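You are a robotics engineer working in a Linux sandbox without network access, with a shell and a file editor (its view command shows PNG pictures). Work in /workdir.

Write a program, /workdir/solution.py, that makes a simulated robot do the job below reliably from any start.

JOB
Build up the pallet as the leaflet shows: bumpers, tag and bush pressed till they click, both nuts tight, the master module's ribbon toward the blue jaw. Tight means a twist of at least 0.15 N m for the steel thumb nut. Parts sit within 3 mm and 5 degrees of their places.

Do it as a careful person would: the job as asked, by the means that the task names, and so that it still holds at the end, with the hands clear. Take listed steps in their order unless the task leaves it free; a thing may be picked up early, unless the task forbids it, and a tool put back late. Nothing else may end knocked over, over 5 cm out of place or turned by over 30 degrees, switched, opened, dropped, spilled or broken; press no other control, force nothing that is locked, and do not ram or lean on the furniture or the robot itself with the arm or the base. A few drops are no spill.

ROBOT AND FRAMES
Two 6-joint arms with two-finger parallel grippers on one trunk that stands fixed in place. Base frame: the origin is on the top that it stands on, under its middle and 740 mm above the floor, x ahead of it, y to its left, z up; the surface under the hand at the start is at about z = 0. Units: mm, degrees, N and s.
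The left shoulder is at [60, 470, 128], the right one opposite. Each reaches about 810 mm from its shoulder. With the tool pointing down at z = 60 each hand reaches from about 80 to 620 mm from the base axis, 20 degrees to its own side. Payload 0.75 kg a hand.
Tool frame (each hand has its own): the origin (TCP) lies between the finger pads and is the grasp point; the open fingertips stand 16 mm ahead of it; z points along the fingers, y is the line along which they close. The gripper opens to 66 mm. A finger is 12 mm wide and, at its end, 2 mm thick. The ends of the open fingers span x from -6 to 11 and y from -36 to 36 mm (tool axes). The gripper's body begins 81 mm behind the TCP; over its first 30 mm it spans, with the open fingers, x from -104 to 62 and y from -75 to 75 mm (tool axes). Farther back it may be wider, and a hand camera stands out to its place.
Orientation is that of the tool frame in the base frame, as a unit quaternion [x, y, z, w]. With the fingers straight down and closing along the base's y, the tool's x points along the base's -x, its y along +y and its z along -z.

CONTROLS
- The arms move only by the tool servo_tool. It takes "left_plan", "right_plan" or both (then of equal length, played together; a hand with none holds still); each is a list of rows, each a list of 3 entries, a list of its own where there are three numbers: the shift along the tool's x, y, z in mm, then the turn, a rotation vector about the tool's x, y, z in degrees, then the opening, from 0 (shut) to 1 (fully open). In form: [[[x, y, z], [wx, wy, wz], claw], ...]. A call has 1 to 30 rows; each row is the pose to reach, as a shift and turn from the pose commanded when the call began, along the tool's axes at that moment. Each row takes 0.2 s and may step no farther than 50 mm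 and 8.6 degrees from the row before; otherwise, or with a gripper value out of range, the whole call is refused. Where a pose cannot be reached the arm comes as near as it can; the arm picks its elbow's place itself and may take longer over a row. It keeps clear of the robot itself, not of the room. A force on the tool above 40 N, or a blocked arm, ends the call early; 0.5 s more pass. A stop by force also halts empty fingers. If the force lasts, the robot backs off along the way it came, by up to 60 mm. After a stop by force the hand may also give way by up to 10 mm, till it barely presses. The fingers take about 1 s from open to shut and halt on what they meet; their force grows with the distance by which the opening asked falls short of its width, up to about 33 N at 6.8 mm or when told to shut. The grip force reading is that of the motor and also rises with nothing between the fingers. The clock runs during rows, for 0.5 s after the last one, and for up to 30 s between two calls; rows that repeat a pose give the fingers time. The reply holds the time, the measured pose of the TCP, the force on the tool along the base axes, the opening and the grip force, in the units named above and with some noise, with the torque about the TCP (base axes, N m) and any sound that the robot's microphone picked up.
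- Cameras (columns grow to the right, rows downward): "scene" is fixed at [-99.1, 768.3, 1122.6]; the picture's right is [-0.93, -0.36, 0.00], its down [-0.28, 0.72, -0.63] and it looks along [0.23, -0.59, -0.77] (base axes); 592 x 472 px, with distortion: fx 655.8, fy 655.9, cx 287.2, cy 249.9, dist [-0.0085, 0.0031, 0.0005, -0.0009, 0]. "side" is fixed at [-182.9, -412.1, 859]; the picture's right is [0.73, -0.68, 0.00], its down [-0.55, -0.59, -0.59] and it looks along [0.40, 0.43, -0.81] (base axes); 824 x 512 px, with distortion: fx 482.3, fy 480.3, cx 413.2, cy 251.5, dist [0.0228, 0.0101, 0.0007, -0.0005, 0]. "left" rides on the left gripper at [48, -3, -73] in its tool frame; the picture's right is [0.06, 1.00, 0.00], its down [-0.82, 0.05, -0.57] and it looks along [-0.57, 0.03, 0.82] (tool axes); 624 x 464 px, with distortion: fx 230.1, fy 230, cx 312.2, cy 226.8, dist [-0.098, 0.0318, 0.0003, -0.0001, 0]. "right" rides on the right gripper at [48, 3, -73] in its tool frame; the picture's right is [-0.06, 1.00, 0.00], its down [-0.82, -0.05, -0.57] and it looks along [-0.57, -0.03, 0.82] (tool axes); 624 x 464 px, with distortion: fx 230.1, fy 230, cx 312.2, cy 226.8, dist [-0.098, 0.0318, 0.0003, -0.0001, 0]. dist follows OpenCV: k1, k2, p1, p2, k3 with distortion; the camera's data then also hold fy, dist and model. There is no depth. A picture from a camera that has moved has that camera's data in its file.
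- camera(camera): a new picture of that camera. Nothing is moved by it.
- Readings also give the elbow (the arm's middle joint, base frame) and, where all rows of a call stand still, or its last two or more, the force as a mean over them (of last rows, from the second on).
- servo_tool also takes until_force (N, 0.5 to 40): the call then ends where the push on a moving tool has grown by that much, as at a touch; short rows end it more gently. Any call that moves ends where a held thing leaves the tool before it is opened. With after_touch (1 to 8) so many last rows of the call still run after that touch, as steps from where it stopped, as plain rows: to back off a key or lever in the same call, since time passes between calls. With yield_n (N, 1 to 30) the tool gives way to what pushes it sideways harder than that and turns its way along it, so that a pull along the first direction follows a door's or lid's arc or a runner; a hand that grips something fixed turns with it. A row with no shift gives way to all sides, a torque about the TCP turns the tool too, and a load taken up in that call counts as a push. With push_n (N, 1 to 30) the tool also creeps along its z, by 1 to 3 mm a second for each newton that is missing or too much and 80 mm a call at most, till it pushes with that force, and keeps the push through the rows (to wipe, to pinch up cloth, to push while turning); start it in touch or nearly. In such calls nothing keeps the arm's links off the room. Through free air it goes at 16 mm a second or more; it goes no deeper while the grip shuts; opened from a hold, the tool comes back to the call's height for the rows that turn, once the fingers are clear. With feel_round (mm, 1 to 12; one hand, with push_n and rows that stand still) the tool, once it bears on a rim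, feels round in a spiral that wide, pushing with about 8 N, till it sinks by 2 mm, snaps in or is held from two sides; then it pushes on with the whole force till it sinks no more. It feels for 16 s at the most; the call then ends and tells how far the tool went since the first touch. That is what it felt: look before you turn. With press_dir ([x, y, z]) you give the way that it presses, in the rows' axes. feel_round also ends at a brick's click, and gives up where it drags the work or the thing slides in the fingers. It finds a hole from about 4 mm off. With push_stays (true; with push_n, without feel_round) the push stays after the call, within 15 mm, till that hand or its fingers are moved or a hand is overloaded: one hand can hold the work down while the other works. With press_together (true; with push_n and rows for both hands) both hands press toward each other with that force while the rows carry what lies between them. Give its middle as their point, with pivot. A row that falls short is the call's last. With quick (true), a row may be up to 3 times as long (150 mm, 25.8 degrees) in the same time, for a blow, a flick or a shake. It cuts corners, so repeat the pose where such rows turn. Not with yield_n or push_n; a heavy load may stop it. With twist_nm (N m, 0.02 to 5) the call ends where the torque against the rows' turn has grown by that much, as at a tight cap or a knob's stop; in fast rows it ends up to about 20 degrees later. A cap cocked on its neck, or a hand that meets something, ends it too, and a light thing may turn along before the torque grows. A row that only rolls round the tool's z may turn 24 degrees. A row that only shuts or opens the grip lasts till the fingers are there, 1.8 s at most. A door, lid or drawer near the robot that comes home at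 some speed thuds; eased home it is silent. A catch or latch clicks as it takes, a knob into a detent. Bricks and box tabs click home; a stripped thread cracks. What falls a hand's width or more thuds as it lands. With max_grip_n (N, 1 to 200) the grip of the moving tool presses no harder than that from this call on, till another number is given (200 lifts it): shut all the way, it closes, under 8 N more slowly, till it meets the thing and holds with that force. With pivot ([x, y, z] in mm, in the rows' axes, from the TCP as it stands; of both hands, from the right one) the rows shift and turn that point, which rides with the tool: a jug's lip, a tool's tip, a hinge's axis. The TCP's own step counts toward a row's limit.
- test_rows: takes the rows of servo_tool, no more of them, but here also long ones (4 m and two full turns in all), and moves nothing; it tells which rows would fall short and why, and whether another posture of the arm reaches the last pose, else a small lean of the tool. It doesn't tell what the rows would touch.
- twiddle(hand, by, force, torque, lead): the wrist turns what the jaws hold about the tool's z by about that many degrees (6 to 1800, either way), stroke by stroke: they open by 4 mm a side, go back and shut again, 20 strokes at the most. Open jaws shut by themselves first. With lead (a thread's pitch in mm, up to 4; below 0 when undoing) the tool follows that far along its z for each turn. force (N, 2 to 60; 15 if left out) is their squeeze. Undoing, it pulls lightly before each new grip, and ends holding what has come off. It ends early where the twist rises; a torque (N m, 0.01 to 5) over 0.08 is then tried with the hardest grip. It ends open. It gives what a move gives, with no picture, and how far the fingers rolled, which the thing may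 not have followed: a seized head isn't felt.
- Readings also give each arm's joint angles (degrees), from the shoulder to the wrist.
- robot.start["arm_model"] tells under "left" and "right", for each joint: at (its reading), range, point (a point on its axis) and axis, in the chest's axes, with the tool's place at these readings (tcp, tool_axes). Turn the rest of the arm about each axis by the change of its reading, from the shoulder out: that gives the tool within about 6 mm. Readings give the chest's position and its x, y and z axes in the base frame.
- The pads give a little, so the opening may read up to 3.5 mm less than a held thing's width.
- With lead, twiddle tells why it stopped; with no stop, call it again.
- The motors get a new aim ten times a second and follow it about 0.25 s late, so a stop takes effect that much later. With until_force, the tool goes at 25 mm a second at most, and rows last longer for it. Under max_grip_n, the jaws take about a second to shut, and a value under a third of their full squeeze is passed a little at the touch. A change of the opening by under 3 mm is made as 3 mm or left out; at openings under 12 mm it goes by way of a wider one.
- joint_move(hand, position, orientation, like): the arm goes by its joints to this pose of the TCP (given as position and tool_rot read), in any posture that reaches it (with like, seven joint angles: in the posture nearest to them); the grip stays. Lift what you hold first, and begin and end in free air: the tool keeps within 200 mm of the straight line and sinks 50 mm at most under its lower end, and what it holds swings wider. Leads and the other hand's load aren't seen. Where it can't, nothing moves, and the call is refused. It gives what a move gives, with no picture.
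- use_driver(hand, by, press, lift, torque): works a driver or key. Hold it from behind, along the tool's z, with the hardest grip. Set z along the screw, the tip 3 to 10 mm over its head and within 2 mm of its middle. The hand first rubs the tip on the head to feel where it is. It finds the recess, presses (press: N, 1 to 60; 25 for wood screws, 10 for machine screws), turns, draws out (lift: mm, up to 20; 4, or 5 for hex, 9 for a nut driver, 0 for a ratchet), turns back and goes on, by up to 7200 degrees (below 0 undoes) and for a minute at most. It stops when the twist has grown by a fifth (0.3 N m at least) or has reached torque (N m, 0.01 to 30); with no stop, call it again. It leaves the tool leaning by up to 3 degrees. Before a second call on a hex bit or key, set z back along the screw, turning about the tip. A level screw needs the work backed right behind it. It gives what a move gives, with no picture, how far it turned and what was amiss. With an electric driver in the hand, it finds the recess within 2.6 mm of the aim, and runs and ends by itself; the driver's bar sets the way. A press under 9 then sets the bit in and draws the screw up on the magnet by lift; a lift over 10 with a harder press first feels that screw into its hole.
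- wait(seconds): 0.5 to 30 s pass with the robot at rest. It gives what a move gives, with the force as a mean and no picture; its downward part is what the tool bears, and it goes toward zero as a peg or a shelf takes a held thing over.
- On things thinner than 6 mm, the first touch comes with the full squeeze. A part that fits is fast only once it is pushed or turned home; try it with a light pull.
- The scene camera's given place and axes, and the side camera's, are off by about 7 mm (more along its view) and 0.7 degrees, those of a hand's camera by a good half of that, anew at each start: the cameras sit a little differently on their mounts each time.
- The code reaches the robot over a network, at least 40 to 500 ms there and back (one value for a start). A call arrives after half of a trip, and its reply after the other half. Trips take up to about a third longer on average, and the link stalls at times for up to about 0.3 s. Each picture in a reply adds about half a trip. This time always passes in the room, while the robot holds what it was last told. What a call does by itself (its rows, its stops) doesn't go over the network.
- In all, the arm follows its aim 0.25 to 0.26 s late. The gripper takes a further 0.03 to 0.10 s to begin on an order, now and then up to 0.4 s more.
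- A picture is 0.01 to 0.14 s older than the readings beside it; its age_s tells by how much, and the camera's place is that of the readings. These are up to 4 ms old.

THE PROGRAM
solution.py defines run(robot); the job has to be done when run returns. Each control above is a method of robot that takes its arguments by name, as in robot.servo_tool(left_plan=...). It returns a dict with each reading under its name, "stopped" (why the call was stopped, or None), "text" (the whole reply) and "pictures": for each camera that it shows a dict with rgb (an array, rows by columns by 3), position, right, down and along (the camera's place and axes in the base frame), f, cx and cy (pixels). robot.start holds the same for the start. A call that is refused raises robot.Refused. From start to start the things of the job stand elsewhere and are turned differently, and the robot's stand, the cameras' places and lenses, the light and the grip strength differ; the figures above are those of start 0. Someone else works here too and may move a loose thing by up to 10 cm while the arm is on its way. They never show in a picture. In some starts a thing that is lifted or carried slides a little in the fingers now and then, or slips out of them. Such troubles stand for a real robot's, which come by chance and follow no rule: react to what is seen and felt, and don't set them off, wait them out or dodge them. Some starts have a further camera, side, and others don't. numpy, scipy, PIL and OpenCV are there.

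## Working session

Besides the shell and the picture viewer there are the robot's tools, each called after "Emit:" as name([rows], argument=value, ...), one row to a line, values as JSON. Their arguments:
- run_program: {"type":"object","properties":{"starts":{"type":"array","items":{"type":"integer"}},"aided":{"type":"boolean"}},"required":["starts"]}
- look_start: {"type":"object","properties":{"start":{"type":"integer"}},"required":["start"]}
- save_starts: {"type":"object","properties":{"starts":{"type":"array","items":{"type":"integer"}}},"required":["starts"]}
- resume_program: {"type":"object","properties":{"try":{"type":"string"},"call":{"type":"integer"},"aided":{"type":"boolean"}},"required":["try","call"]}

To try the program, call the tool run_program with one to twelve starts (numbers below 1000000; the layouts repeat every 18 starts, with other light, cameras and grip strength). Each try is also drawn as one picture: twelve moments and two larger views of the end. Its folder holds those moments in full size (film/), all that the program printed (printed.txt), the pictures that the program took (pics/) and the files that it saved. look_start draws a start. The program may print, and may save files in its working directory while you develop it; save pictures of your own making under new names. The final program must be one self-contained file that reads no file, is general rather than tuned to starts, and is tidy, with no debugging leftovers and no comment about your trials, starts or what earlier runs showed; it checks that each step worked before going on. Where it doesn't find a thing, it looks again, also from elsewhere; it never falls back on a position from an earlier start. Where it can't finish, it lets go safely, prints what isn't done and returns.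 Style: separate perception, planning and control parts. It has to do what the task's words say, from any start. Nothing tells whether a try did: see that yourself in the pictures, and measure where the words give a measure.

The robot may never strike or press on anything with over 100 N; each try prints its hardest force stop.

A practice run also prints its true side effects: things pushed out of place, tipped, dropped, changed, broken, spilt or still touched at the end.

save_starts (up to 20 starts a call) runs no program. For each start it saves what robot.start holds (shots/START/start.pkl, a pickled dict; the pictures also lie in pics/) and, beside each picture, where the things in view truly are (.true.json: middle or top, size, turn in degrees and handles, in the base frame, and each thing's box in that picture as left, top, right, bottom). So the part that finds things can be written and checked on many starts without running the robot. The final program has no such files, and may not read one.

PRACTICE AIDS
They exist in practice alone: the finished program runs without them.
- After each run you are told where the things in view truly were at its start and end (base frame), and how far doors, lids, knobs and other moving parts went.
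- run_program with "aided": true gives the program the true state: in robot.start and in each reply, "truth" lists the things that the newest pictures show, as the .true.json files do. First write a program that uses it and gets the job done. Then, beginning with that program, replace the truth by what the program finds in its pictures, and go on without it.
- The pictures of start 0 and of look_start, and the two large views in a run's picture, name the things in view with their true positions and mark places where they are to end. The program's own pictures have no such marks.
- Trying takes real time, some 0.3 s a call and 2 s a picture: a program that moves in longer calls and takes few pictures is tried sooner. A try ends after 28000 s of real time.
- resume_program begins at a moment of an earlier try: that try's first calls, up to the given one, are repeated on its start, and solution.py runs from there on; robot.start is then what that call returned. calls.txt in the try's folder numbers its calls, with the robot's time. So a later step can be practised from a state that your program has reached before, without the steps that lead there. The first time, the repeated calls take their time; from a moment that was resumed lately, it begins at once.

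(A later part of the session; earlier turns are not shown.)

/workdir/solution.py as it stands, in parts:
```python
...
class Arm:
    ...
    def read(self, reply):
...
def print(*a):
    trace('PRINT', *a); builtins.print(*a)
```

```bash
cd /workdir; dev/final.sh; wc -l solution.py; awk 'length>100' solution.py; grep -n "trace\|checkpoint\|truth\|open(\|pickle\|#dev\|note(" solution.py; python3 -m pyflakes solution.py 2>&1 | head; python3 - <<'E'
import ast,re
s=open('/workdir/solution.py').read(); t=ast.parse(s)
names=[n.name for n in ast.walk(t) if isinstance(n,(ast.FunctionDef,ast.ClassDef))]
names+=[x.id for n in ast.walk(t) if isinstance(n,ast.Assign) for tg in n.targets for x in ast.walk(tg) if isinstance(x,ast.Name) and x.id.isupper()]
names+=[x.attr for n in ast.walk(t) if isinstance(n,ast.Assign) for tg in n.targets for x in ast.walk(tg) if isinstance(x,ast.Attribute)]
print([n for n in set(names) if len(re.findall(r'\b'+n+r'\b',s))<2])
E
sed -n 40,300p src/10_geometry.py; cat src/20_models.py src/40_calibration.py
```

```text
2530 solution.py
python3.13: No module named pyflakes
['__str__']


def flat_pose(x, y, z=0.0, yaw=0.0):
    return pose((x, y, z), turn((0, 0, yaw)))


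def inverse(T):
    return pose(-T[:3, :3].T @ T[:3, 3], T[:3, :3].T)


def carry(T, points):
    return np.asarray(points, float) @ T[:3, :3].T + T[:3, 3]


def nudged(T, twist):
    """The pose shifted along and turned about its own axes."""
    return T @ pose(twist[:3], turn(twist[3:]))


def twist_between(A, B):
    """The twist in A's axes that takes A to B."""
    D = inverse(A) @ B
    return np.r_[D[:3, 3], turn_vector(D[:3, :3])]


def cross_matrix(v):
    return np.array([[0, -v[2], v[1]], [v[2], 0, -v[0]], [-v[1], v[0], 0]])


def twist_map(T):
    """Takes a twist in T's own axes to the same motion in the axes that T is given in."""
    R = T[:3, :3]
    return np.block([[R, cross_matrix(T[:3, 3]) @ R * RAD], [np.zeros((3, 3)), R]])


def yaw_of(T):
    return np.arctan2(T[1, 0] - T[0, 1], T[0, 0] + T[1, 1]) / RAD


def bearing_of(T):
    """The yaw of a pose that may be tilted by any angle about its y."""
    return np.arctan2(-T[0, 1], T[1, 1]) / RAD


def tilt_of(T):
    return np.arccos(np.clip(T[2, 2], -1, 1)) / RAD


def wrap(angle, period=360.0):
    return (angle + period / 2) % period - period / 2


def norm(v):
    return float(np.linalg.norm(v))


def ring(x, y, z, radius):
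    angle = np.arange(12) * np.pi / 6
    return np.c_[x + radius * np.cos(angle), y + radius * np.sin(angle), np.full(12, z)]


class Shape:
    """A rigid thing: the edges that a camera can see of it and the solids that hide things.
    Its edges count from about the given contrast on."""

    def __init__(self, contrast=9.0):
        self.contrast = contrast
        self.lines, self.circles, self.flanks = [], [], []
        self.drums, self.hulls = [], []

    def line(self, a, b):
        self.lines.append((np.array(a, float), np.array(b, float)))
        return self

    def circle(self, x, y, z, radius):
        self.circles.append((x, y, z, radius))
        return self

    def rectangle(self, x, y, z, length, width):
        corners = [(x + i * length / 2, y + j * width / 2, z)
                   for i, j in ((-1, -1), (1, -1), (1, 1), (-1, 1))]
        for k in range(4):
            self.line(corners[k], corners[(k + 1) % 4])
        return self

    def hull(self, points):
        self.hulls.append(np.unique(ConvexHull(points).equations.round(6), axis=0))
        return self

    def drum(self, x, y, bottom, top, radius, edges="top side foot"):
        self.drums.append((x, y, bottom, top, radius))
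        if "top" in edges:
            self.circle(x, y, top, radius)
        if "foot" in edges:
            self.circle(x, y, bottom, radius)
        if "side" in edges:
            self.flanks.append((x, y, bottom, top, radius))
        return self

    def block(self, x, y, bottom, top, length, width, edges="top side foot"):
        plan = [(x + i * length / 2, y + j * width / 2) for i in (-1, 1) for j in (-1, 1)]
        self.hull([(a, b, z) for a, b in plan for z in (bottom, top)])
        if "top" in edges:
            self.rectangle(x, y, top, length, width)
        if "foot" in edges:
            self.rectangle(x, y, bottom, length, width)
        if "side" in edges:
            for a, b in plan:
                self.line((a, b, bottom), (a, b, top))
        return self

    def add(self, other, placed):
        """Takes in another shape that stands upright at the given pose."""
        def moved(x, y):
            return tuple(carry(placed, (x, y, 0))[:2])
        lift, back = placed[2, 3], inverse(placed)
        self.lines += [(carry(placed, a), carry(placed, b)) for a, b in other.lines]
        self.circles += [(*moved(x, y), z + lift, r) for x, y, z, r in other.circles]
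        for own, theirs in ((self.flanks, other.flanks), (self.drums, other.drums)):
            own += [(*moved(x, y), low + lift, high + lift, r) for x, y, low, high, r in theirs]
        self.hulls += [planes @ back for planes in other.hulls]
        return self

    def edge_points(self, eye, pitch):
        """Points on the edges, `pitch` radians apart as seen from `eye`, with their tangents
        and the number of their edge."""
        lines = list(self.lines)
        for x, y, bottom, top, radius in self.flanks:
            reach = np.hypot(eye[0] - x, eye[1] - y)
            if reach > 1.2 * radius:
                bearing, spread = np.arctan2(eye[1] - y, eye[0] - x), np.arccos(radius / reach)
                for angle in (bearing - spread, bearing + spread):
                    a, b = x + radius * np.cos(angle), y + radius * np.sin(angle)
                    lines.append((np.array([a, b, bottom]), np.array([a, b, top])))
        points, tangents = [], []
        for a, b in lines:
            sight = (a + b) / 2 - eye
            count = int(norm(np.cross(b - a, sight)) / (sight @ sight) / pitch)
            share = np.arange(1, count) / max(count, 1)
            points.append(a + share[:, None] * (b - a))
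            tangents.append(np.tile((b - a) / norm(b - a), (len(share), 1)))
        for x, y, z, radius in self.circles:
            count = max(8, int(2 * np.pi * radius / norm(eye - (x, y, z)) / pitch))
            angle = np.arange(count) * 2 * np.pi / count
            spokes = np.c_[np.cos(angle), np.sin(angle), np.zeros(count)]
            points.append(spokes * radius + (x, y, z))
            tangents.append(np.cross((0, 0, 1), spokes))
        numbers = np.repeat(np.arange(len(points)), [len(p) for p in points])
        return np.vstack(points), np.vstack(tangents), numbers

    def hides(self, points, eye, margin):
        """Whether the solids, grown by `margin`, lie between each point and the eye."""
        ray = eye - points
        ray = np.where(np.abs(ray) < 1e-9, 1e-9, ray)
        hidden = np.zeros(len(points), bool)
        for x, y, bottom, top, radius in self.drums:
            offset = points[:, :2] - (x, y)
            a, b = (ray[:, :2] ** 2).sum(1), (offset * ray[:, :2]).sum(1)
            square = b * b - a * ((offset ** 2).sum(1) - (radius + margin) ** 2)
            root = np.sqrt(np.maximum(square, 0))
            ends = (np.array([[bottom - margin], [top + margin]]) - points[:, 2]) / ray[:, 2]
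            enter = np.maximum.reduce([(-b - root) / a, ends.min(0), np.zeros(len(a))])
            leave = np.minimum.reduce([(-b + root) / a, ends.max(0), np.ones(len(a))])
            hidden |= enter < leave
        for planes in self.hulls:
            rate = ray @ planes[:, :3].T
            rate = np.where(np.abs(rate) < 1e-9, 1e-9, rate)
            meet = (margin - planes[:, 3] - points @ planes[:, :3].T) / rate
            enter = np.where(rate < 0, meet, 0).max(1).clip(0, None)
            leave = np.where(rate > 0, meet, 1).min(1).clip(None, 1)
            hidden |= enter < leave
        return hidden

    def clearance(self, points):
        """About how far each point lies outside the solids."""
        gap = np.full(len(points), np.inf)
        for x, y, bottom, top, radius in self.drums:
            sideways = np.hypot(points[:, 0] - x, points[:, 1] - y) - radius
            gap = np.minimum(gap, np.maximum.reduce([sideways, points[:, 2] - top,
                                                     bottom - points[:, 2]]))
        for planes in self.hulls:
            gap = np.minimum(gap, (points @ planes[:, :3].T + planes[:, 3]).max(1))
        return gap


def clearance(points, things, within=320):
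    """About how far the nearest point lies outside the (shape, pose) pairs round about."""
    points = np.asarray(points, float)
    middle = points.mean(0)
    return min([shape.clearance(carry(inverse(placed), points)).min() for shape, placed in things
                if norm((placed[:3, 3] - middle)[:2]) < within] + [99.0])


class Chain:
    """The six moving joints of an arm."""

    JOINTS = [0, 1, 3, 4, 5, 6]
    REACH = 599.0       # from the shoulder to the wrist, with the elbow still a little bent

    def __init__(self, model, chest):
        self.rest = np.array(model["at"], float)[self.JOINTS]
        self.limits = np.array(model["range"], float)[self.JOINTS]
        self.points = np.array(model["point"], float)[self.JOINTS] + chest
        axes = np.array(model["axis"], float)[self.JOINTS]
        self.axes = axes / np.linalg.norm(axes, axis=1, keepdims=True)
        self.tool = pose(np.array(model["tcp"]) + chest,
                         Rotation.from_matrix(np.array(model["tool_axes"]).T).as_matrix())
        self.shoulder = self.points[1]
        self.wrist = carry(inverse(self.tool), self.points[4])
        self.roll_sign = np.sign(self.axes[5] @ self.tool[:3, 2])

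    def forward(self, angles):
        """The tool's pose, and its twist in base axes for a degree of each joint."""
        R, shift = np.eye(3), np.zeros(3)
        axes, points = np.empty((6, 3)), np.empty((6, 3))
        for k in range(6):
            axes[k], points[k] = R @ self.axes[k], R @ self.points[k] + shift
            R = R @ turn(self.axes[k] * (angles[k] - self.rest[k]))
            shift = points[k] - R @ self.points[k]
        T = pose(shift, R) @ self.tool
        return T, np.vstack([np.cross(axes, T[:3, 3] - points).T * RAD, axes.T])

    def place(self, angles):
        return self.forward(angles)[0]

    def slack(self, goal):
        """How much farther out the goal could lie."""
        offset = carry(goal, self.wrist) - self.shoulder
        return np.sqrt(max(self.REACH ** 2 - offset[2] ** 2, 0)) - norm(offset[:2])

    def solve(self, goal, angles):
        """The joint angles near the given ones that reach the goal, or come near it."""
        outward = turn((0, 0, self.heading(carry(goal, self.wrist))))[:, 0]
        goal = pose(outward * min(self.slack(goal), 0)) @ goal
        angles = np.array(angles, float)
        for _ in range(60):
            T, J = self.forward(angles)
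            miss = np.r_[goal[:3, 3] - T[:3, 3], turn_vector(goal[:3, :3] @ T[:3, :3].T)]
            step = np.linalg.solve(J.T @ J + 1e-4 * np.eye(6), J.T @ miss)
            size = np.abs(step).max()
            angles += step * min(1.0, 15 / max(size, 1e-9))
            angles[2] = max(angles[2], 20.0)
            if size < 1e-3:
                break
        return angles

    def reaches(self, goal):
        """Whether the joints get to a goal in which the tool leans, with some range to spare."""
        angles = self.rest * (0, 1, 1, 1, 1, 0)
        angles = self.solve(hand_pose(goal[:3, 3], self.heading(goal[:3, 3])), angles)
        angles[5] = self.roll_sign * -wrap(yaw_of(goal @ DOWN) - self.heading(goal[:3, 3]))
        angles = self.solve(goal, angles)
        spare = np.minimum(angles - self.limits.min(1), self.limits.max(1) - angles).min()
        return bool(spare > 8 and angles[2] < 157 and abs(angles[3]) < 70 and angles[4] > 30
                    and self.slack(goal) > 10)

    def heading(self, position):
        return np.arctan2(position[1] - self.shoulder[1], position[0] - self.shoulder[0]) / RAD

    def span(self, position):
        return norm(np.asarray(position)[:2] - self.shoulder[:2])


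# ======================================================================================
# What is known beforehand: the gripper, the pallet and the parts (mm)
# ======================================================================================

DOWN = pose(rotation=np.diag([-1.0, 1.0, -1.0]))
FULL_OPENING = 66.0
TIP_Z = 16.0        # the fingertips along the tool's z
TIP_X = 3.4         # the middle of their ends along the tool's x


def hand_pose(position, yaw, lean=(0, 0, 0)):
    """The tool pointing down, then leant about the base's axes. At yaw 0 its camera looks
    ahead."""
    return pose(position, turn(lean) @ turn((0, 0, yaw))) @ DOWN


def gripper_shape(opening):
    shape = Shape()
    for side in (1, -1):
        def at(x, y, z):
            return x, side * (opening / 2 + y), z
        shape.line(at(8.35, 2.02, 16), at(15.55, 17.79, -20))
        shape.line(at(8.35, -0.08, 16), at(-1.44, -0.08, 16))
        shape.line(at(-1.44, -0.08, 16), at(-21.62, 5.6, -39))
        shape.hull([at(x, y, 16) for x in (8.35, -1.44) for y in (0, 2)]
                   + [at(x, y, -45) for x in (20.5, -23.8) for y in (6.2, 28.7)])
        shape.hull([at(x, y, -31) for x in (18.5, -20) for y in (4.8, 24)]
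                   + [at(x, y, z) for x in (26.5, -35) for y in (6, 42) for z in (-38, -100)])
    return shape


TRAY = 3.0          # between the table's top and the floor of a tray
TRAY_RIM = 14.0
DECK = 14.0         # the pallet's top
MAST = Shape().drum(0, 0, 0, 58, 53).drum(0, 0, 58, 900, 36)      # the robot's trunk


def pallet_shape():
    shape = Shape().block(0, 0, 2, DECK - 0.8, 159.6, 159.6)
    for i in (1, -1):
        for j in (1, -1):
            shape.drum(66 * i, 66 * j, DECK, 22, 4, "").circle(66 * i, 66 * j, 23, 2.9)
        shape.drum(58 * i, 0, DECK, 43, 3, "").drum(58 * i, 0, 43, 48.5, 3, "side")
        shape.circle(58 * i, 0, 49.3, 2.7)
    for x in (17, 35):
        shape.drum(x, -58, DECK, 21.5, 2, "").circle(x, -58, 23, 1.15)
    shape.drum(-26, -58, DECK, 17.9, 15.3, "top").drum(0, 58, DECK, 17.9, 14.35, "top")
    return shape.circle(-70, -38, DECK + 0.1, 4.5)


# ======================================================================================
# Perception: where the hands truly are
# ======================================================================================

class Calibration:
    """Joint offsets, sag and camera mount of both arms, and the pallet's place, from
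    sightings of the pallet and of the fingers."""

    ARM_SPREAD = np.array([2.5, 1.5, 1.5, 4.5, 2.5, 3.5,        # joint offsets
                           0.5, 0.5,                            # sag of shoulder and elbow
                           2.6, 2.6, 5.0, 0.3, 0.3, 0.3])       # camera mount
    SIZE = len(ARM_SPREAD)
    DRIFT = np.array([0.03, 0.04, 0.06, 0.1, 0.1, 0.1])
    READING_SPREAD = np.array([0.15, 0.15, 0.2, 0.05, 0.05, 0.05])

    def __init__(self, chains, mounts):
        self.chains, self.mounts = chains, mounts
        self.slots = {side: k * self.SIZE for k, side in enumerate(chains)}
        self.covariance = variances(*self.ARM_SPREAD, *self.ARM_SPREAD, 30, 30, 10)
        self.values = np.zeros(len(self.covariance))
        self.loosen(0)

    def loosen(self, slide, side=None):
        """Sums up the sightings so far, and allows that the pallet may since have slid by
        some millimetres and that the given arm's offsets may have drifted."""
        drift = np.zeros(len(self.values))
        drift[-3:] = slide, slide, 0.6 * slide
        if side:
            drift[self.slots[side]:self.slots[side] + 6] = self.DRIFT
        self.covariance = self.covariance + variances(*drift)
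        self.prior, self.trust = self.values.copy(), np.linalg.inv(self.covariance)
        self.sightings = []

    @property
    def pallet(self):
        x, y, yaw = self.values[-3:]
        return flat_pose(x, y, 0, yaw)

    def expect_pallet(self, placed):
        self.prior[-3:] = self.values[-3:] = placed[0, 3], placed[1, 3], yaw_of(placed)

    def _own(self, side):
        return self.values[self.slots[side]:self.slots[side] + self.SIZE]

    def _levers(self, side, angles):
        J = self.chains[side].forward(angles)[1]
        return -J[2, 1:3] / RAD / 300 - (1.5, 1.0)

    def offsets(self, side, angles):
        own = self._own(side)
        offsets = own[:6].copy()
        offsets[1:3] += own[6:8] * self._levers(side, angles)
        return offsets

    def tool(self, side, angles):
        return self.chains[side].place(angles + self.offsets(side, angles))

    def mount(self, side):
        return nudged(self.mounts[side], self._own(side)[8:])

    def camera(self, side, angles):
        return self.tool(side, angles) @ self.mount(side)

    def predict(self, side, angles):
        """The pallet (the tool, if no angles are given) in the camera's axes, how its twist
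        depends on the values, and how it depends on a twist of the tool."""
        slot, rates = self.slots[side], np.zeros((6, len(self.values)))
        if angles is None:
            seen, by_tool = inverse(self.mount(side)), np.zeros((6, 6))
        else:
            T, J = self.chains[side].forward(angles + self.offsets(side, angles))
            seen = inverse(T @ self.mount(side)) @ self.pallet
            by_tool = -twist_map(inverse(self.pallet) @ pose(T[:3, 3]))
            rates[:, slot:slot + 6] = by_tool @ J
            rates[:, slot + 6:slot + 8] = by_tool @ J[:, 1:3] * self._levers(side, angles)
            rates[:3, -3:-1] = self.pallet[:2, :3].T
            rates[5, -1] = 1
        rates[:, slot + 8:slot + 14] = -twist_map(inverse(seen))
        return seen, rates, by_tool

    def expectation(self, side, angles):
        """A first guess and its covariance for a Fit of the pallet or of the fingers."""
        seen, rates, by_tool = self.predict(side, angles)
        noise = by_tool @ np.diag((3 * self.READING_SPREAD) ** 2) @ by_tool.T
        return seen, rates @ self.covariance @ rates.T + noise + 1e-4 * np.eye(6)

    def add(self, side, angles, fit):
        self.sightings.append((side, angles, fit.pose, fit.information))
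        for _ in range(3):
            self._improve()

    def _improve(self):
        normal, pull = self.trust.copy(), self.trust @ (self.prior - self.values)
        for age, (side, angles, measured, information) in enumerate(reversed(self.sightings)):
            seen, rates, by_tool = self.predict(side, angles)
            noise = variances(0.1, 0.1, 0.1, 0.03, 0.03, 0.03)
            if angles is not None:
                noise = by_tool @ np.diag((1 + age) * self.READING_SPREAD ** 2) @ by_tool.T
            weight = np.linalg.solve(np.eye(6) + information @ noise, information)
            normal += rates.T @ weight @ rates
            pull += rates.T @ weight @ twist_between(seen, measured)
        self.covariance = np.linalg.inv(normal)
        self.values += self.covariance @ pull
```

```bash
cd /workdir; cp solution.py dev/final_054.py; md5sum solution.py
```

```text
b925950148eef44cb78ce75ce8c909fd  solution.py
```

Emit:
run_program(starts=[212,213,214,215,216,217,218,219,220,221,222,223])

```text
start 212: the program ran to its end; ended at 1236 s after 811 calls; force stops 0; side effects: none; picture: runs/054_start212/film.png
truly, at the start (base frame, mm): switch target middle [255.0, -123.0, 10.0], turned -31.0 degrees; spacer pillar middle [277.0, 466.0, 14.0], turned -97.0 degrees; spacer pillar middle [171.0, -265.0, 14.0], turned -121.0 degrees; nest plate middle [330.0, 389.0, 13.0], turned -97.0 degrees; nest insert middle [305.0, -170.0, 11.0], turned -121.0 degrees; jaw block middle [269.0, -230.0, 15.0], turned -121.0 degrees; master module middle [235.0, -288.0, 18.0], turned 59.0 degrees; lens sleeve middle [260.0, 337.0, 16.0], turned -97.0 degrees; corner bumper middle [212.0, 474.0, 11.0], turned -97.0 degrees; corner bumper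 middle [115.0, -232.0, 11.0], turned -121.0 degrees; corner bumper middle [205.0, 417.0, 11.0], turned -97.0 degrees; corner bumper middle [145.0, -182.0, 11.0], turned -121.0 degrees; steel thumb nut middle [269.0, 406.0, 12.0], turned -97.0 degrees; steel thumb nut middle [202.0, -213.0, 12.0], turned -121.0 degrees; data tag middle [197.0, 355.0, 11.0], turned -97.0 degrees; sleeve bush middle [176.0, -129.0, 11.0], turned -121.0 degrees
truly, at the end (base frame, mm): switch target middle [213.0, 78.0, 20.0], turned -89.0 degrees; spacer pillar middle [272.0, 161.0, 24.0], turned -98.0 degrees; spacer pillar middle [271.0, 46.0, 24.0], turned -121.0 degrees; nest plate middle [271.0, 104.0, 42.0], turned -91.0 degrees; nest insert middle [271.0, 115.0, 49.0], turned 89.0 degrees; jaw block middle [271.0, 84.0, 52.0], turned 89.0 degrees; master module middle [272.0, 115.0, 66.0], turned -91.0 degrees; lens sleeve middle [329.0, 103.0, 29.0], turned -100.0 degrees; corner bumper middle [338.0, 169.0, 21.0], turned -53.0 degrees; corner bumper middle [206.0, 171.0, 21.0], turned -30.0 degrees; corner bumper middle [337.0, 37.0, 21.0], turned -128.0 degrees; corner bumper middle [205.0, 39.0, 21.0], turned -106.0 degrees; steel thumb nut middle [272.0, 162.0, 49.0], turned -122.0 degrees; steel thumb nut middle [271.0, 46.0, 49.0], turned -146.0 degrees; data tag middle [214.0, 131.0, 21.0], turned 142.0 degrees; sleeve bush middle [329.0, 103.0, 21.0], turned -106.0 degrees
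The pallet is built up.

start 213: the program ran to its end; ended at 1180 s after 793 calls; force stops 0; side effects: none; picture: runs/054_start213/film.png
truly, at the start (base frame, mm): switch target middle [249.0, -308.0, 10.0], turned 19.0 degrees; spacer pillar middle [197.0, 246.0, 14.0], turned -69.0 degrees; spacer pillar middle [301.0, -465.0, 14.0], turned -71.0 degrees; nest plate middle [281.0, 203.0, 13.0], turned -69.0 degrees; nest insert middle [317.0, -301.0, 11.0], turned -71.0 degrees; jaw block middle [339.0, -368.0, 15.0], turned -71.0 degrees; master module middle [361.0, -431.0, 18.0], turned 109.0 degrees; lens sleeve middle [244.0, 125.0, 16.0], turned -69.0 degrees; corner bumper middle [136.0, 223.0, 11.0], turned -69.0 degrees; corner bumper middle [240.0, -485.0, 11.0], turned -71.0 degrees; corner bumper middle [157.0, 169.0, 11.0], turned -69.0 degrees; corner bumper middle [221.0, -430.0, 11.0], turned -71.0 degrees; steel thumb nut middle [219.0, 190.0, 12.0], turned -69.0 degrees; steel thumb nut middle [282.0, -408.0, 12.0], turned -71.0 degrees; data tag middle [179.0, 111.0, 11.0], turned -69.0 degrees; sleeve bush middle [201.0, -372.0, 11.0], turned -71.0 degrees
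truly, at the end (base frame, mm): switch target middle [215.0, -128.0, 20.0], turned -90.0 degrees; spacer pillar middle [274.0, -44.0, 24.0], turned -70.0 degrees; spacer pillar middle [273.0, -160.0, 24.0], turned -74.0 degrees; nest plate middle [273.0, -102.0, 42.0], turned -91.0 degrees; nest insert middle [274.0, -90.0, 49.0], turned -90.0 degrees; jaw block middle [274.0, -121.0, 52.0], turned -91.0 degrees; master module middle [274.0, -90.0, 66.0], turned -90.0 degrees; lens sleeve middle [331.0, -103.0, 29.0], turned -162.0 degrees; corner bumper middle [340.0, -37.0, 21.0], turned -85.0 degrees; corner bumper middle [339.0, -169.0, 21.0], turned -88.0 degrees; corner bumper middle [207.0, -168.0, 21.0], turned -85.0 degrees; corner bumper middle [208.0, -36.0, 21.0], turned 32.0 degrees; steel thumb nut middle [274.0, -44.0, 49.0], turned -91.0 degrees; steel thumb nut middle [273.0, -160.0, 49.0], turned -95.0 degrees; data tag middle [215.0, -76.0, 21.0], turned -69.0 degrees; sleeve bush middle [331.0, -103.0, 21.0], turned -82.0 degrees
The pallet is built up.

start 214: the program ran to its end; ended at 1072 s after 731 calls; force stops 0; side effects: none; picture: runs/054_start214/film.png
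truly, at the start (base frame, mm): switch target middle [286.0, -202.0, 10.0], turned -2.0 degrees; spacer pillar middle [216.0, 290.0, 14.0], turned -115.0 degrees; spacer pillar middle [282.0, -367.0, 14.0], turned -92.0 degrees; nest plate middle [244.0, 200.0, 13.0], turned -115.0 degrees; nest insert middle [352.0, -218.0, 11.0], turned -92.0 degrees; jaw block middle [351.0, -288.0, 15.0], turned -92.0 degrees; master module middle [349.0, -355.0, 18.0], turned 88.0 degrees; lens sleeve middle [161.0, 172.0, 16.0], turned -115.0 degrees; corner bumper middle [157.0, 317.0, 11.0], turned -115.0 degrees; corner bumper middle [217.0, -365.0, 11.0], turned -92.0 degrees; corner bumper middle [132.0, 265.0, 11.0], turned -115.0 degrees; corner bumper middle [218.0, -307.0, 11.0], turned -92.0 degrees; steel thumb nut middle [191.0, 236.0, 12.0], turned -115.0 degrees; steel thumb nut middle [283.0, -307.0, 12.0], turned -92.0 degrees; data tag middle [106.0, 208.0, 11.0], turned -115.0 degrees; sleeve bush middle [220.0, -245.0, 11.0], turned -92.0 degrees
truly, at the end (base frame, mm): switch target middle [165.0, -82.0, 20.0], turned -90.0 degrees; spacer pillar middle [223.0, -114.0, 24.0], turned 2.0 degrees; spacer pillar middle [223.0, 3.0, 24.0], turned -93.0 degrees; nest plate middle [223.0, -55.0, 42.0], turned -90.0 degrees; nest insert middle [223.0, -43.0, 49.0], turned -90.0 degrees; jaw block middle [223.0, -75.0, 52.0], turned -90.0 degrees; master module middle [223.0, -43.0, 66.0], turned -90.0 degrees; lens sleeve middle [281.0, -56.0, 29.0], turned -115.0 degrees; corner bumper middle [289.0, 10.0, 21.0], turned -41.0 degrees; corner bumper middle [289.0, -122.0, 21.0], turned -123.0 degrees; corner bumper middle [157.0, 11.0, 21.0], turned -146.0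 degrees; corner bumper middle [157.0, -121.0, 21.0], turned -62.0 degrees; steel thumb nut middle [223.0, -114.0, 49.0], turned 61.0 degrees; steel thumb nut middle [223.0, 2.0, 49.0], turned -116.0 degrees; data tag middle [165.0, -29.0, 21.0], turned -115.0 degrees; sleeve bush middle [281.0, -56.0, 21.0], turned -92.0 degrees
Trying again: the steel thumb nut isn't where it was seen
The pallet is built up.

start 215: the program ran to its end; ended at 1307 s after 881 calls; force stops 0; side effects: none; picture: runs/054_start215/film.png
truly, at the start (base frame, mm): switch target middle [152.0, -156.0, 10.0], turned 20.0 degrees; spacer pillar middle [324.0, 420.0, 14.0], turned -118.0 degrees; spacer pillar middle [208.0, -311.0, 14.0], turned -70.0 degrees; nest plate middle [346.0, 328.0, 13.0], turned -118.0 degrees; nest insert middle [220.0, -148.0, 11.0], turned -70.0 degrees; jaw block middle [244.0, -213.0, 15.0], turned -70.0 degrees; master module middle [267.0, -276.0, 18.0], turned 110.0 degrees; lens sleeve middle [262.0, 305.0, 16.0], turned -118.0 degrees; corner bumper middle [267.0, 451.0, 11.0], turned -118.0 degrees; corner bumper middle [147.0, -334.0, 11.0], turned -70.0 degrees; corner bumper middle [239.0, 400.0, 11.0], turned -118.0 degrees; corner bumper middle [128.0, -279.0, 11.0], turned -70.0 degrees; steel thumb nut middle [296.0, 367.0, 12.0], turned -118.0 degrees; steel thumb nut middle [188.0, -255.0, 12.0], turned -70.0 degrees; data tag middle [210.0, 345.0, 11.0], turned -118.0 degrees; sleeve bush middle [106.0, -221.0, 11.0], turned -70.0 degrees
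truly, at the end (base frame, mm): switch target middle [214.0, 26.0, 20.0], turned 90.0 degrees; spacer pillar middle [271.0, 110.0, 24.0], turned -118.0 degrees; spacer pillar middle [271.0, -6.0, 24.0], turned -64.0 degrees; nest plate middle [271.0, 51.0, 42.0], turned -90.0 degrees; nest insert middle [271.0, 63.0, 49.0], turned -89.0 degrees; jaw block middle [271.0, 32.0, 52.0], turned -90.0 degrees; master module middle [270.0, 63.0, 66.0], turned -89.0 degrees; lens sleeve middle [329.0, 51.0, 29.0], turned -101.0 degrees; corner bumper middle [206.0, -14.0, 21.0], turned -119.0 degrees; corner bumper middle [338.0, -14.0, 21.0], turned -160.0 degrees; corner bumper middle [337.0, 118.0, 21.0], turned -103.0 degrees; corner bumper middle [205.0, 118.0, 21.0], turned -50.0 degrees; steel thumb nut middle [271.0, 110.0, 49.0], turned -144.0 degrees; steel thumb nut middle [272.0, -6.0, 49.0], turned -96.0 degrees; data tag middle [213.0, 78.0, 21.0], turned 152.0 degrees; sleeve bush middle [329.0, 52.0, 21.0], turned 15.0 degrees
Trying again: the sleeve bush slipped out of the fingers
The pallet is built up.

start 216: the program ran to its end; ended at 1073 s after 698 calls; force stops 0; side effects: none; picture: runs/054_start216/film.png
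truly, at the start (base frame, mm): switch target middle [201.0, -188.0, 10.0], turned 17.0 degrees; spacer pillar middle [269.0, 376.0, 14.0], turned -70.0 degrees; spacer pillar middle [249.0, -346.0, 14.0], turned -73.0 degrees; nest plate middle [352.0, 332.0, 13.0], turned -70.0 degrees; nest insert middle [269.0, -182.0, 11.0], turned -73.0 degrees; jaw block middle [290.0, -249.0, 15.0], turned -73.0 degrees; master module middle [310.0, -313.0, 18.0], turned 107.0 degrees; lens sleeve middle [313.0, 254.0, 16.0], turned -70.0 degrees; corner bumper middle [208.0, 354.0, 11.0], turned -70.0 degrees; corner bumper middle [187.0, -365.0, 11.0], turned -73.0 degrees; corner bumper middle [227.0, 299.0, 11.0], turned -70.0 degrees; corner bumper middle [170.0, -309.0, 11.0], turned -73.0 degrees; steel thumb nut middle [289.0, 320.0, 12.0], turned -70.0 degrees; steel thumb nut middle [232.0, -288.0, 12.0], turned -73.0 degrees; data tag middle [248.0, 241.0, 11.0], turned -70.0 degrees; sleeve bush middle [152.0, -250.0, 11.0], turned -73.0 degrees
truly, at the end (base frame, mm): switch target middle [216.0, -25.0, 20.0], turned 90.0 degrees; spacer pillar middle [275.0, 58.0, 24.0], turned -72.0 degrees; spacer pillar middle [274.0, -57.0, 24.0], turned -75.0 degrees; nest plate middle [274.0, 1.0, 42.0], turned -90.0 degrees; nest insert middle [274.0, 13.0, 49.0], turned -90.0 degrees; jaw block middle [274.0, -18.0, 52.0], turned -90.0 degrees; master module middle [275.0, 13.0, 66.0], turned -90.0 degrees; lens sleeve middle [332.0, 1.0, 29.0], turned -72.0 degrees; corner bumper middle [340.0, 66.0, 21.0], turned -27.0 degrees; corner bumper middle [208.0, -65.0, 21.0], turned 91.0 degrees; corner bumper middle [208.0, 67.0, 21.0], turned -103.0 degrees;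 corner bumper middle [340.0, -66.0, 21.0], turned -120.0 degrees; steel thumb nut middle [274.0, 59.0, 49.0], turned -96.0 degrees; steel thumb nut middle [274.0, -57.0, 49.0], turned -101.0 degrees; data tag middle [216.0, 27.0, 21.0], turned -87.0 degrees; sleeve bush middle [332.0, 0.0, 21.0], turned -73.0 degrees
Trying again: the sleeve bush isn't where it was seen
The pallet is built up.

start 217: the program ran to its end; ended at 1359 s after 819 calls; force stops 0; side effects: none; picture: runs/054_start217/film.png
truly, at the start (base frame, mm): switch target middle [217.0, -113.0, 10.0], turned 13.0 degrees; spacer pillar middle [289.0, 414.0, 14.0], turned -92.0 degrees; spacer pillar middle [253.0, -274.0, 14.0], turned -77.0 degrees; nest plate middle [350.0, 342.0, 13.0], turned -92.0 degrees; nest insert middle [286.0, -113.0, 11.0], turned -77.0 degrees; jaw block middle [301.0, -182.0, 15.0], turned -77.0 degrees; master module middle [316.0, -247.0, 18.0], turned 103.0 degrees; lens sleeve middle [285.0, 284.0, 16.0], turned -92.0 degrees; corner bumper middle [224.0, 416.0, 11.0], turned -92.0 degrees; corner bumper middle [190.0, -288.0, 11.0], turned -77.0 degrees; corner bumper middle [222.0, 358.0, 11.0], turned -92.0 degrees; corner bumper middle [177.0, -232.0, 11.0], turned -77.0 degrees; steel thumb nut middle [287.0, 354.0, 12.0], turned -92.0 degrees; steel thumb nut middle [240.0, -216.0, 12.0], turned -77.0 degrees; data tag middle [220.0, 296.0, 11.0], turned -92.0 degrees; sleeve bush middle [164.0, -171.0, 11.0], turned -77.0 degrees
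truly, at the end (base frame, mm): switch target middle [213.0, 77.0, 20.0], turned 90.0 degrees; spacer pillar middle [271.0, 161.0, 24.0], turned -92.0 degrees; spacer pillar middle [271.0, 45.0, 24.0], turned -78.0 degrees; nest plate middle [272.0, 103.0, 42.0], turned -90.0 degrees; nest insert middle [272.0, 115.0, 49.0], turned -91.0 degrees; jaw block middle [272.0, 83.0, 52.0], turned -90.0 degrees; master module middle [272.0, 114.0, 66.0], turned -91.0 degrees; lens sleeve middle [329.0, 103.0, 29.0], turned -92.0 degrees; corner bumper middle [337.0, 37.0, 21.0], turned -92.0 degrees; corner bumper middle [205.0, 169.0, 21.0], turned -137.0 degrees; corner bumper middle [205.0, 37.0, 21.0], turned -122.0 degrees; corner bumper middle [337.0, 169.0, 21.0], turned -63.0 degrees; steel thumb nut middle [271.0, 161.0, 49.0], turned -114.0 degrees; steel thumb nut middle [271.0, 45.0, 49.0], turned -101.0 degrees; data tag middle [213.0, 129.0, 21.0], turned -107.0 degrees; sleeve bush middle [329.0, 103.0, 21.0], turned -64.0 degrees
The pallet is built up.

start 218: the program ran to its end; ended at 1319 s after 766 calls; force stops 0; side effects: none; picture: runs/054_start218/film.png
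truly, at the start (base frame, mm): switch target middle [249.0, -205.0, 10.0], turned 6.0 degrees; spacer pillar middle [165.0, 294.0, 14.0], turned -68.0 degrees; spacer pillar middle [267.0, -369.0, 14.0], turned -84.0 degrees; nest plate middle [250.0, 253.0, 13.0], turned -68.0 degrees; nest insert middle [317.0, -213.0, 11.0], turned -84.0 degrees; jaw block middle [325.0, -282.0, 15.0], turned -84.0 degrees; master module middle [333.0, -349.0, 18.0], turned 96.0 degrees; lens sleeve middle [214.0, 174.0, 16.0], turned -68.0 degrees; corner bumper middle [105.0, 270.0, 11.0], turned -68.0 degrees; corner bumper middle [203.0, -377.0, 11.0], turned -84.0 degrees; corner bumper middle [127.0, 216.0, 11.0], turned -68.0 degrees; corner bumper middle [196.0, -319.0, 11.0], turned -84.0 degrees; steel thumb nut middle [188.0, 239.0, 12.0], turned -68.0 degrees; steel thumb nut middle [261.0, -310.0, 12.0], turned -84.0 degrees; data tag middle [150.0, 159.0, 11.0], turned -68.0 degrees; sleeve bush middle [189.0, -257.0, 11.0], turned -84.0 degrees
truly, at the end (base frame, mm): switch target middle [165.0, -81.0, 20.0], turned 90.0 degrees; spacer pillar middle [223.0, -114.0, 24.0], turned 110.0 degrees; spacer pillar middle [224.0, 2.0, 24.0], turned -83.0 degrees; nest plate middle [224.0, -56.0, 42.0], turned -90.0 degrees; nest insert middle [224.0, -43.0, 49.0], turned -90.0 degrees; jaw block middle [224.0, -75.0, 52.0], turned -90.0 degrees; master module middle [224.0, -43.0, 66.0], turned -90.0 degrees; lens sleeve middle [282.0, -56.0, 29.0], turned -70.0 degrees; corner bumper middle [158.0, 11.0, 21.0], turned -68.0 degrees; corner bumper middle [289.0, -122.0, 21.0], turned -88.0 degrees; corner bumper middle [290.0, 10.0, 21.0], turned -67.0 degrees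; corner bumper middle [157.0, -121.0, 21.0], turned -54.0 degrees; steel thumb nut middle [223.0, -114.0, 49.0], turned 25.0 degrees; steel thumb nut middle [224.0, 2.0, 49.0], turned -103.0 degrees; data tag middle [166.0, -29.0, 21.0], turned -69.0 degrees; sleeve bush middle [282.0, -56.0, 21.0], turned -83.0 degrees
Trying again: the corner bumper isn't where it was seen
The pallet is built up.

start 219: the program ran to its end; ended at 1423 s after 813 calls; force stops 0; side effects: none; picture: runs/054_start219/film.png
truly, at the start (base frame, mm): switch target middle [239.0, -94.0, 10.0], turned 7.0 degrees; spacer pillar middle [331.0, 481.0, 14.0], turned -102.0 degrees; spacer pillar middle [257.0, -258.0, 14.0], turned -83.0 degrees; nest plate middle [379.0, 400.0, 13.0], turned -102.0 degrees; nest insert middle [307.0, -101.0, 11.0], turned -83.0 degrees; jaw block middle [315.0, -171.0, 15.0], turned -83.0 degrees; master module middle [323.0, -238.0, 18.0], turned 97.0 degrees; lens sleeve middle [305.0, 354.0, 16.0], turned -102.0 degrees; corner bumper middle [268.0, 494.0, 11.0], turned -102.0 degrees; corner bumper middle [193.0, -266.0, 11.0], turned -83.0 degrees; corner bumper middle [256.0, 437.0, 11.0], turned -102.0 degrees; corner bumper middle [186.0, -208.0, 11.0], turned -83.0 degrees; steel thumb nut middle [319.0, 422.0, 12.0], turned -102.0 degrees; steel thumb nut middle [251.0, -199.0, 12.0], turned -83.0 degrees; data tag middle [244.0, 377.0, 11.0], turned -102.0 degrees; sleeve bush middle [179.0, -146.0, 11.0], turned -83.0 degrees
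truly, at the end (base frame, mm): switch target middle [214.0, 79.0, 20.0], turned 88.0 degrees; spacer pillar middle [274.0, 160.0, 24.0], turned -104.0 degrees; nest plate middle [273.0, 103.0, 42.0], turned -92.0 degrees; nest insert middle [274.0, 114.0, 49.0], turned -91.0 degrees; jaw block middle [273.0, 83.0, 52.0], turned -91.0 degrees; master module middle [274.0, 115.0, 66.0], turned -91.0 degrees; lens sleeve middle [330.0, 101.0, 29.0], turned -105.0 degrees; corner bumper middle [208.0, 171.0, 21.0], turned -106.0 degrees; corner bumper middle [337.0, 35.0, 21.0], turned -86.0 degrees; corner bumper middle [205.0, 39.0, 21.0], turned -133.0 degrees; corner bumper middle [340.0, 167.0, 21.0], turned 5.0 degrees; steel thumb nut middle [274.0, 161.0, 49.0], turned -132.0 degrees; steel thumb nut middle [271.0, 45.0, 49.0], turned -110.0 degrees; data tag middle [215.0, 130.0, 21.0], turned -74.0 degrees; sleeve bush middle [330.0, 101.0, 21.0], turned -75.0 degrees; white kit tray middle [319.0, 397.0, 4.0], turned -102.0 degrees
Trying again: the nest plate slipped out of the fingers
Trying again: the nest plate slipped out of the fingers
The pallet is built up.

start 220: the program ran to its end; ended at 1129 s after 790 calls; force stops 0; side effects: none; picture: runs/054_start220/film.png
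truly, at the start (base frame, mm): switch target middle [256.0, -320.0, 10.0], turned 8.0 degrees; spacer pillar middle [211.0, 241.0, 14.0], turned -102.0 degrees; spacer pillar middle [280.0, -483.0, 14.0], turned -82.0 degrees; nest plate middle [258.0, 159.0, 13.0], turned -102.0 degrees; nest insert middle [324.0, -325.0, 11.0], turned -82.0 degrees; jaw block middle [334.0, -394.0, 15.0], turned -82.0 degrees; master module middle [344.0, -460.0, 18.0], turned 98.0 degrees; lens sleeve middle [184.0, 114.0, 16.0], turned -102.0 degrees; corner bumper middle [148.0, 255.0, 11.0], turned -102.0 degrees; corner bumper middle [216.0, -492.0, 11.0], turned -82.0 degrees; corner bumper middle [135.0, 198.0, 11.0], turned -102.0 degrees; corner bumper middle [207.0, -435.0, 11.0], turned -82.0 degrees; steel thumb nut middle [198.0, 183.0, 12.0], turned -102.0 degrees; steel thumb nut middle [271.0, -423.0, 12.0], turned -82.0 degrees; data tag middle [122.0, 138.0, 11.0], turned -102.0 degrees; sleeve bush middle [198.0, -374.0, 11.0], turned -82.0 degrees
truly, at the end (base frame, mm): switch target middle [214.0, -130.0, 20.0], turned 89.0 degrees; spacer pillar middle [272.0, -47.0, 24.0], turned -102.0 degrees; spacer pillar middle [271.0, -163.0, 24.0], turned -80.0 degrees; nest plate middle [272.0, -105.0, 42.0], turned -91.0 degrees; nest insert middle [273.0, -93.0, 49.0], turned -91.0 degrees; jaw block middle [272.0, -123.0, 52.0], turned -91.0 degrees; master module middle [272.0, -92.0, 66.0], turned -90.0 degrees; lens sleeve middle [329.0, -106.0, 29.0], turned -117.0 degrees; corner bumper middle [206.0, -38.0, 21.0], turned -119.0 degrees; corner bumper middle [338.0, -40.0, 21.0], turned -35.0 degrees; corner bumper middle [205.0, -170.0, 21.0],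 turned -177.0 degrees; corner bumper middle [337.0, -172.0, 21.0], turned -156.0 degrees; steel thumb nut middle [272.0, -47.0, 49.0], turned -123.0 degrees; steel thumb nut middle [271.0, -163.0, 49.0], turned -105.0 degrees; data tag middle [214.0, -79.0, 21.0], turned -109.0 degrees; sleeve bush middle [330.0, -106.0, 21.0], turned -99.0 degrees
The pallet is built up.

start 221: the program ran to its end; ended at 964 s after 680 calls; force stops 0; side effects: none; picture: runs/054_start221/film.png
truly, at the start (base frame, mm): switch target middle [260.0, -208.0, 10.0], turned 23.0 degrees; spacer pillar middle [267.0, 385.0, 14.0], turned -92.0 degrees; spacer pillar middle [324.0, -360.0, 14.0], turned -67.0 degrees; nest plate middle [327.0, 312.0, 13.0], turned -92.0 degrees; nest insert middle [328.0, -196.0, 11.0], turned -67.0 degrees; jaw block middle [355.0, -261.0, 15.0], turned -67.0 degrees; master module middle [381.0, -322.0, 18.0], turned 113.0 degrees; lens sleeve middle [262.0, 255.0, 16.0], turned -92.0 degrees; corner bumper middle [202.0, 387.0, 11.0], turned -92.0 degrees; corner bumper middle [264.0, -386.0, 11.0], turned -67.0 degrees; corner bumper middle [200.0, 329.0, 11.0], turned -92.0 degrees; corner bumper middle [242.0, -332.0, 11.0], turned -67.0 degrees; steel thumb nut middle [265.0, 325.0, 12.0], turned -92.0 degrees; steel thumb nut middle [301.0, -305.0, 12.0], turned -67.0 degrees; data tag middle [197.0, 267.0, 11.0], turned -92.0 degrees; sleeve bush middle [218.0, -275.0, 11.0], turned -67.0 degrees
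truly, at the end (base frame, mm): switch target middle [215.0, -27.0, 20.0], turned 92.0 degrees; spacer pillar middle [271.0, 58.0, 24.0], turned -92.0 degrees; spacer pillar middle [273.0, -58.0, 24.0], turned -69.0 degrees; nest plate middle [272.0, 1.0, 42.0], turned -89.0 degrees; nest insert middle [272.0, 12.0, 49.0], turned -88.0 degrees; jaw block middle [273.0, -19.0, 52.0], turned -89.0 degrees; master module middle [272.0, 12.0, 66.0], turned -89.0 degrees; lens sleeve middle [331.0, 1.0, 29.0], turned -93.0 degrees; corner bumper middle [205.0, 65.0, 21.0], turned 59.0 degrees; corner bumper middle [207.0, -67.0, 21.0], turned -96.0 degrees; corner bumper middle [337.0, 67.0, 21.0], turned -76.0 degrees; corner bumper middle [339.0, -65.0, 21.0], turned -66.0 degrees; steel thumb nut middle [271.0, 58.0, 49.0], turned -116.0 degrees; steel thumb nut middle [273.0, -58.0, 49.0], turned -93.0 degrees; data tag middle [214.0, 25.0, 21.0], turned -106.0 degrees; sleeve bush middle [330.0, 1.0, 21.0], turned -74.0 degrees
The pallet is built up.

start 222: the program ran to its end; ended at 1361 s after 867 calls; force stops 0; side effects: none; picture: runs/054_start222/film.png
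truly, at the start (base frame, mm): switch target middle [244.0, -126.0, 10.0], turned 25.0 degrees; spacer pillar middle [267.0, 459.0, 14.0], turned -90.0 degrees; spacer pillar middle [313.0, -276.0, 14.0], turned -65.0 degrees; nest plate middle [331.0, 390.0, 13.0], turned -90.0 degrees; nest insert middle [311.0, -112.0, 11.0], turned -65.0 degrees; jaw block middle [340.0, -176.0, 15.0], turned -65.0 degrees; master module middle [368.0, -237.0, 18.0], turned 115.0 degrees; lens sleeve middle [268.0, 329.0, 16.0], turned -90.0 degrees; corner bumper middle [202.0, 459.0, 11.0], turned -90.0 degrees; corner bumper middle [254.0, -303.0, 11.0], turned -65.0 degrees; corner bumper middle [203.0, 401.0, 11.0], turned -90.0 degrees; corner bumper middle [230.0, -251.0, 11.0], turned -65.0 degrees; steel thumb nut middle [268.0, 399.0, 12.0], turned -90.0 degrees; steel thumb nut middle [288.0, -222.0, 12.0], turned -65.0 degrees; data tag middle [203.0, 339.0, 11.0], turned -90.0 degrees; sleeve bush middle [204.0, -194.0, 11.0], turned -65.0 degrees
truly, at the end (base frame, mm): switch target middle [216.0, 74.0, 20.0], turned 91.0 degrees; spacer pillar middle [273.0, 158.0, 24.0], turned -90.0 degrees; spacer pillar middle [274.0, 42.0, 24.0], turned -59.0 degrees; nest plate middle [273.0, 100.0, 42.0], turned -89.0 degrees; nest insert middle [273.0, 112.0, 49.0], turned -90.0 degrees; jaw block middle [274.0, 80.0, 52.0], turned -89.0 degrees; master module middle [274.0, 112.0, 66.0], turned -90.0 degrees; lens sleeve middle [331.0, 100.0, 29.0], turned -89.0 degrees; corner bumper middle [338.0, 167.0, 21.0], turned -44.0 degrees; corner bumper middle [339.0, 35.0, 21.0], turned -64.0 degrees; corner bumper middle [208.0, 33.0, 21.0], turned -179.0 degrees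; corner bumper middle [206.0, 165.0, 21.0], turned -34.0 degrees; steel thumb nut middle [272.0, 158.0, 49.0], turned -111.0 degrees; steel thumb nut middle [273.0, 42.0, 49.0], turned -86.0 degrees; data tag middle [215.0, 125.0, 21.0], turned -120.0 degrees; sleeve bush middle [331.0, 101.0, 21.0], turned 13.0 degrees
Trying again: the spacer pillar isn't where it was seen
The pallet is built up.

start 223: the program ran to its end; ended at 1091 s after 787 calls; force stops 0; side effects: none; picture: runs/054_start223/film.png
truly, at the start (base frame, mm): switch target middle [243.0, -143.0, 10.0], turned -3.0 degrees; spacer pillar middle [311.0, 384.0, 14.0], turned -90.0 degrees; spacer pillar middle [235.0, -308.0, 14.0], turned -93.0 degrees; nest plate middle [374.0, 314.0, 13.0], turned -90.0 degrees; nest insert middle [309.0, -161.0, 11.0], turned -93.0 degrees; jaw block middle [306.0, -231.0, 15.0], turned -93.0 degrees; master module middle [303.0, -298.0, 18.0], turned 87.0 degrees; lens sleeve middle [311.0, 254.0, 16.0], turned -90.0 degrees; corner bumper middle [246.0, 384.0, 11.0], turned -90.0 degrees; corner bumper middle [170.0, -304.0, 11.0], turned -93.0 degrees; corner bumper middle [246.0, 326.0, 11.0], turned -90.0 degrees; corner bumper middle [173.0, -246.0, 11.0], turned -93.0 degrees; steel thumb nut middle [311.0, 324.0, 12.0], turned -90.0 degrees; steel thumb nut middle [238.0, -248.0, 12.0], turned -93.0 degrees; data tag middle [246.0, 264.0, 11.0], turned -90.0 degrees; sleeve bush middle [176.0, -184.0, 11.0], turned -93.0 degrees
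truly, at the end (base frame, mm): switch target middle [215.0, 30.0, 20.0], turned -90.0 degrees; spacer pillar middle [273.0, 114.0, 24.0], turned -91.0 degrees; spacer pillar middle [272.0, -2.0, 24.0], turned -91.0 degrees; nest plate middle [272.0, 56.0, 42.0], turned -90.0 degrees; nest insert middle [273.0, 67.0, 49.0], turned -90.0 degrees; jaw block middle [273.0, 37.0, 52.0], turned -89.0 degrees; master module middle [273.0, 67.0, 66.0], turned -90.0 degrees; lens sleeve middle [330.0, 55.0, 29.0], turned -90.0 degrees; corner bumper middle [338.0, 122.0, 21.0], turned -90.0 degrees; corner bumper middle [338.0, -10.0, 21.0], turned -123.0 degrees; corner bumper middle [206.0, -10.0, 21.0], turned -90.0 degrees; corner bumper middle [206.0, 122.0, 21.0], turned 8.0 degrees; steel thumb nut middle [272.0, 114.0, 49.0], turned -114.0 degrees; steel thumb nut middle [272.0, -2.0, 49.0], turned -118.0 degrees; data tag middle [214.0, 82.0, 21.0], turned -105.0 degrees; sleeve bush middle [330.0, 56.0, 21.0], turned -76.0 degrees
The pallet is built up.
```

View /workdir/runs/054_start219/film.png

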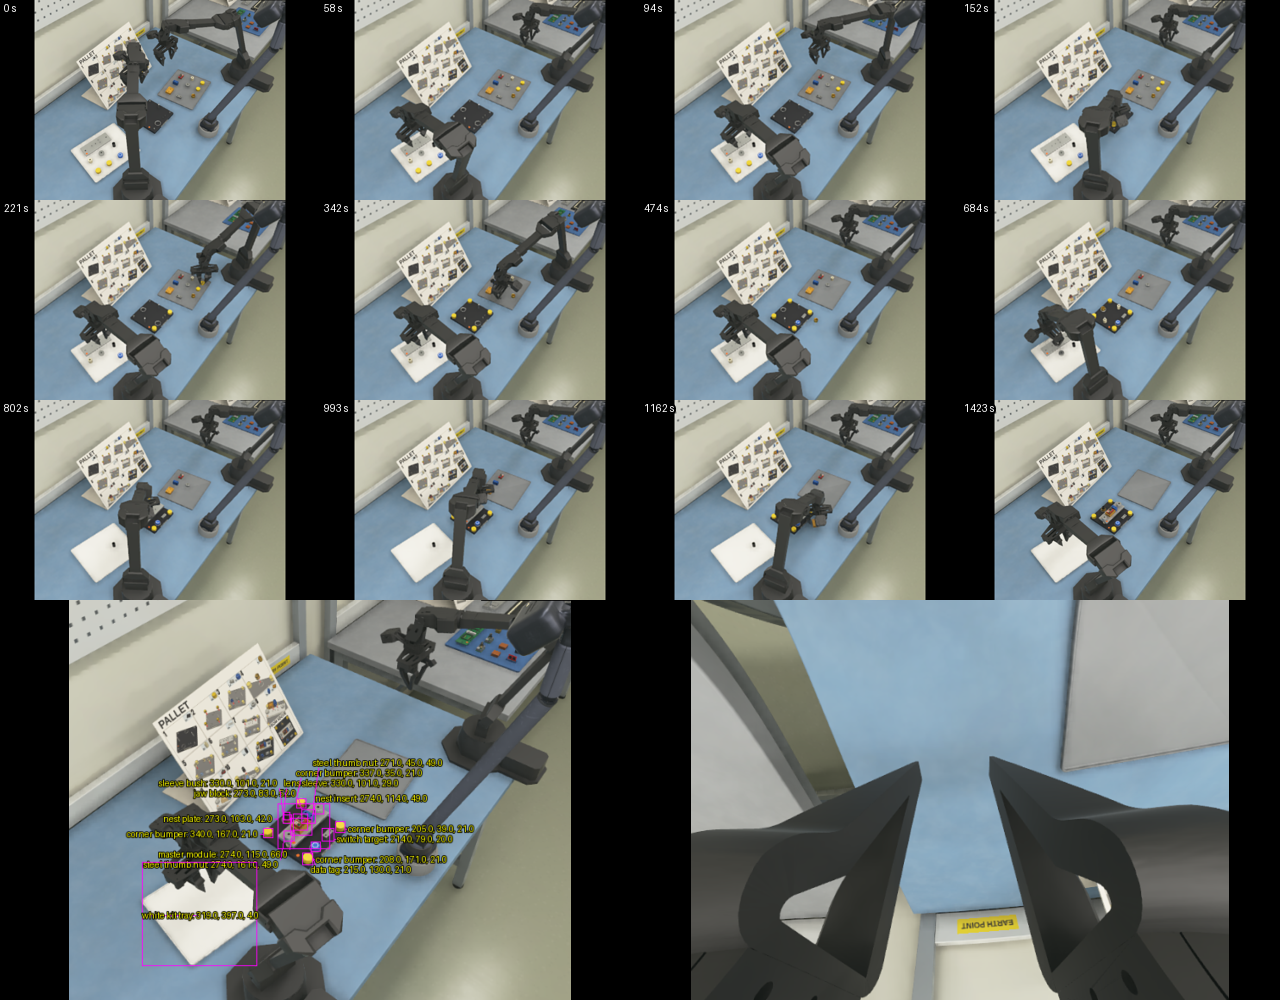

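```bash
cd /workdir; cat runs/054_start219/printed.txt; grep -n -i "thud\|slip\|left the" runs/054_start2*/calls.txt | cut -c1-200 | head; sed -n 1,5p runs/054_start219/calls.txt | cut -c1-200; ls runs/054_start219/pics | tail -4
```

```text
Trying again: the nest plate slipped out of the fingers
Trying again: the nest plate slipped out of the fingers
The pallet is built up.
1 3.7 s servo_tool
2 7.1 s servo_tool
3 7.4 s camera
4 10.2 s servo_tool
5 10.4 s camera
861_left.json
861_left.png
873_left.json
873_left.png
```

```bash
cd /workdir; python3 - <<'E'
import glob,cv2,numpy as np,os
ims=[]
for d in sorted(glob.glob('runs/054_start*')):
    fs=sorted(glob.glob(d+'/pics/*.png'),key=lambda f:int(os.path.basename(f).split('_')[0]))
    im=cv2.imread(fs[-1])[0:300,110:510].copy(); cv2.putText(im,d[-3:],(4,16),0,0.6,(255,0,255),2); ims.append(im)
cv2.imwrite('/tmp/a.png',np.vstack([np.hstack(ims[i:i+4]) for i in (0,4,8)]))
E
```

```text
(no output)
```

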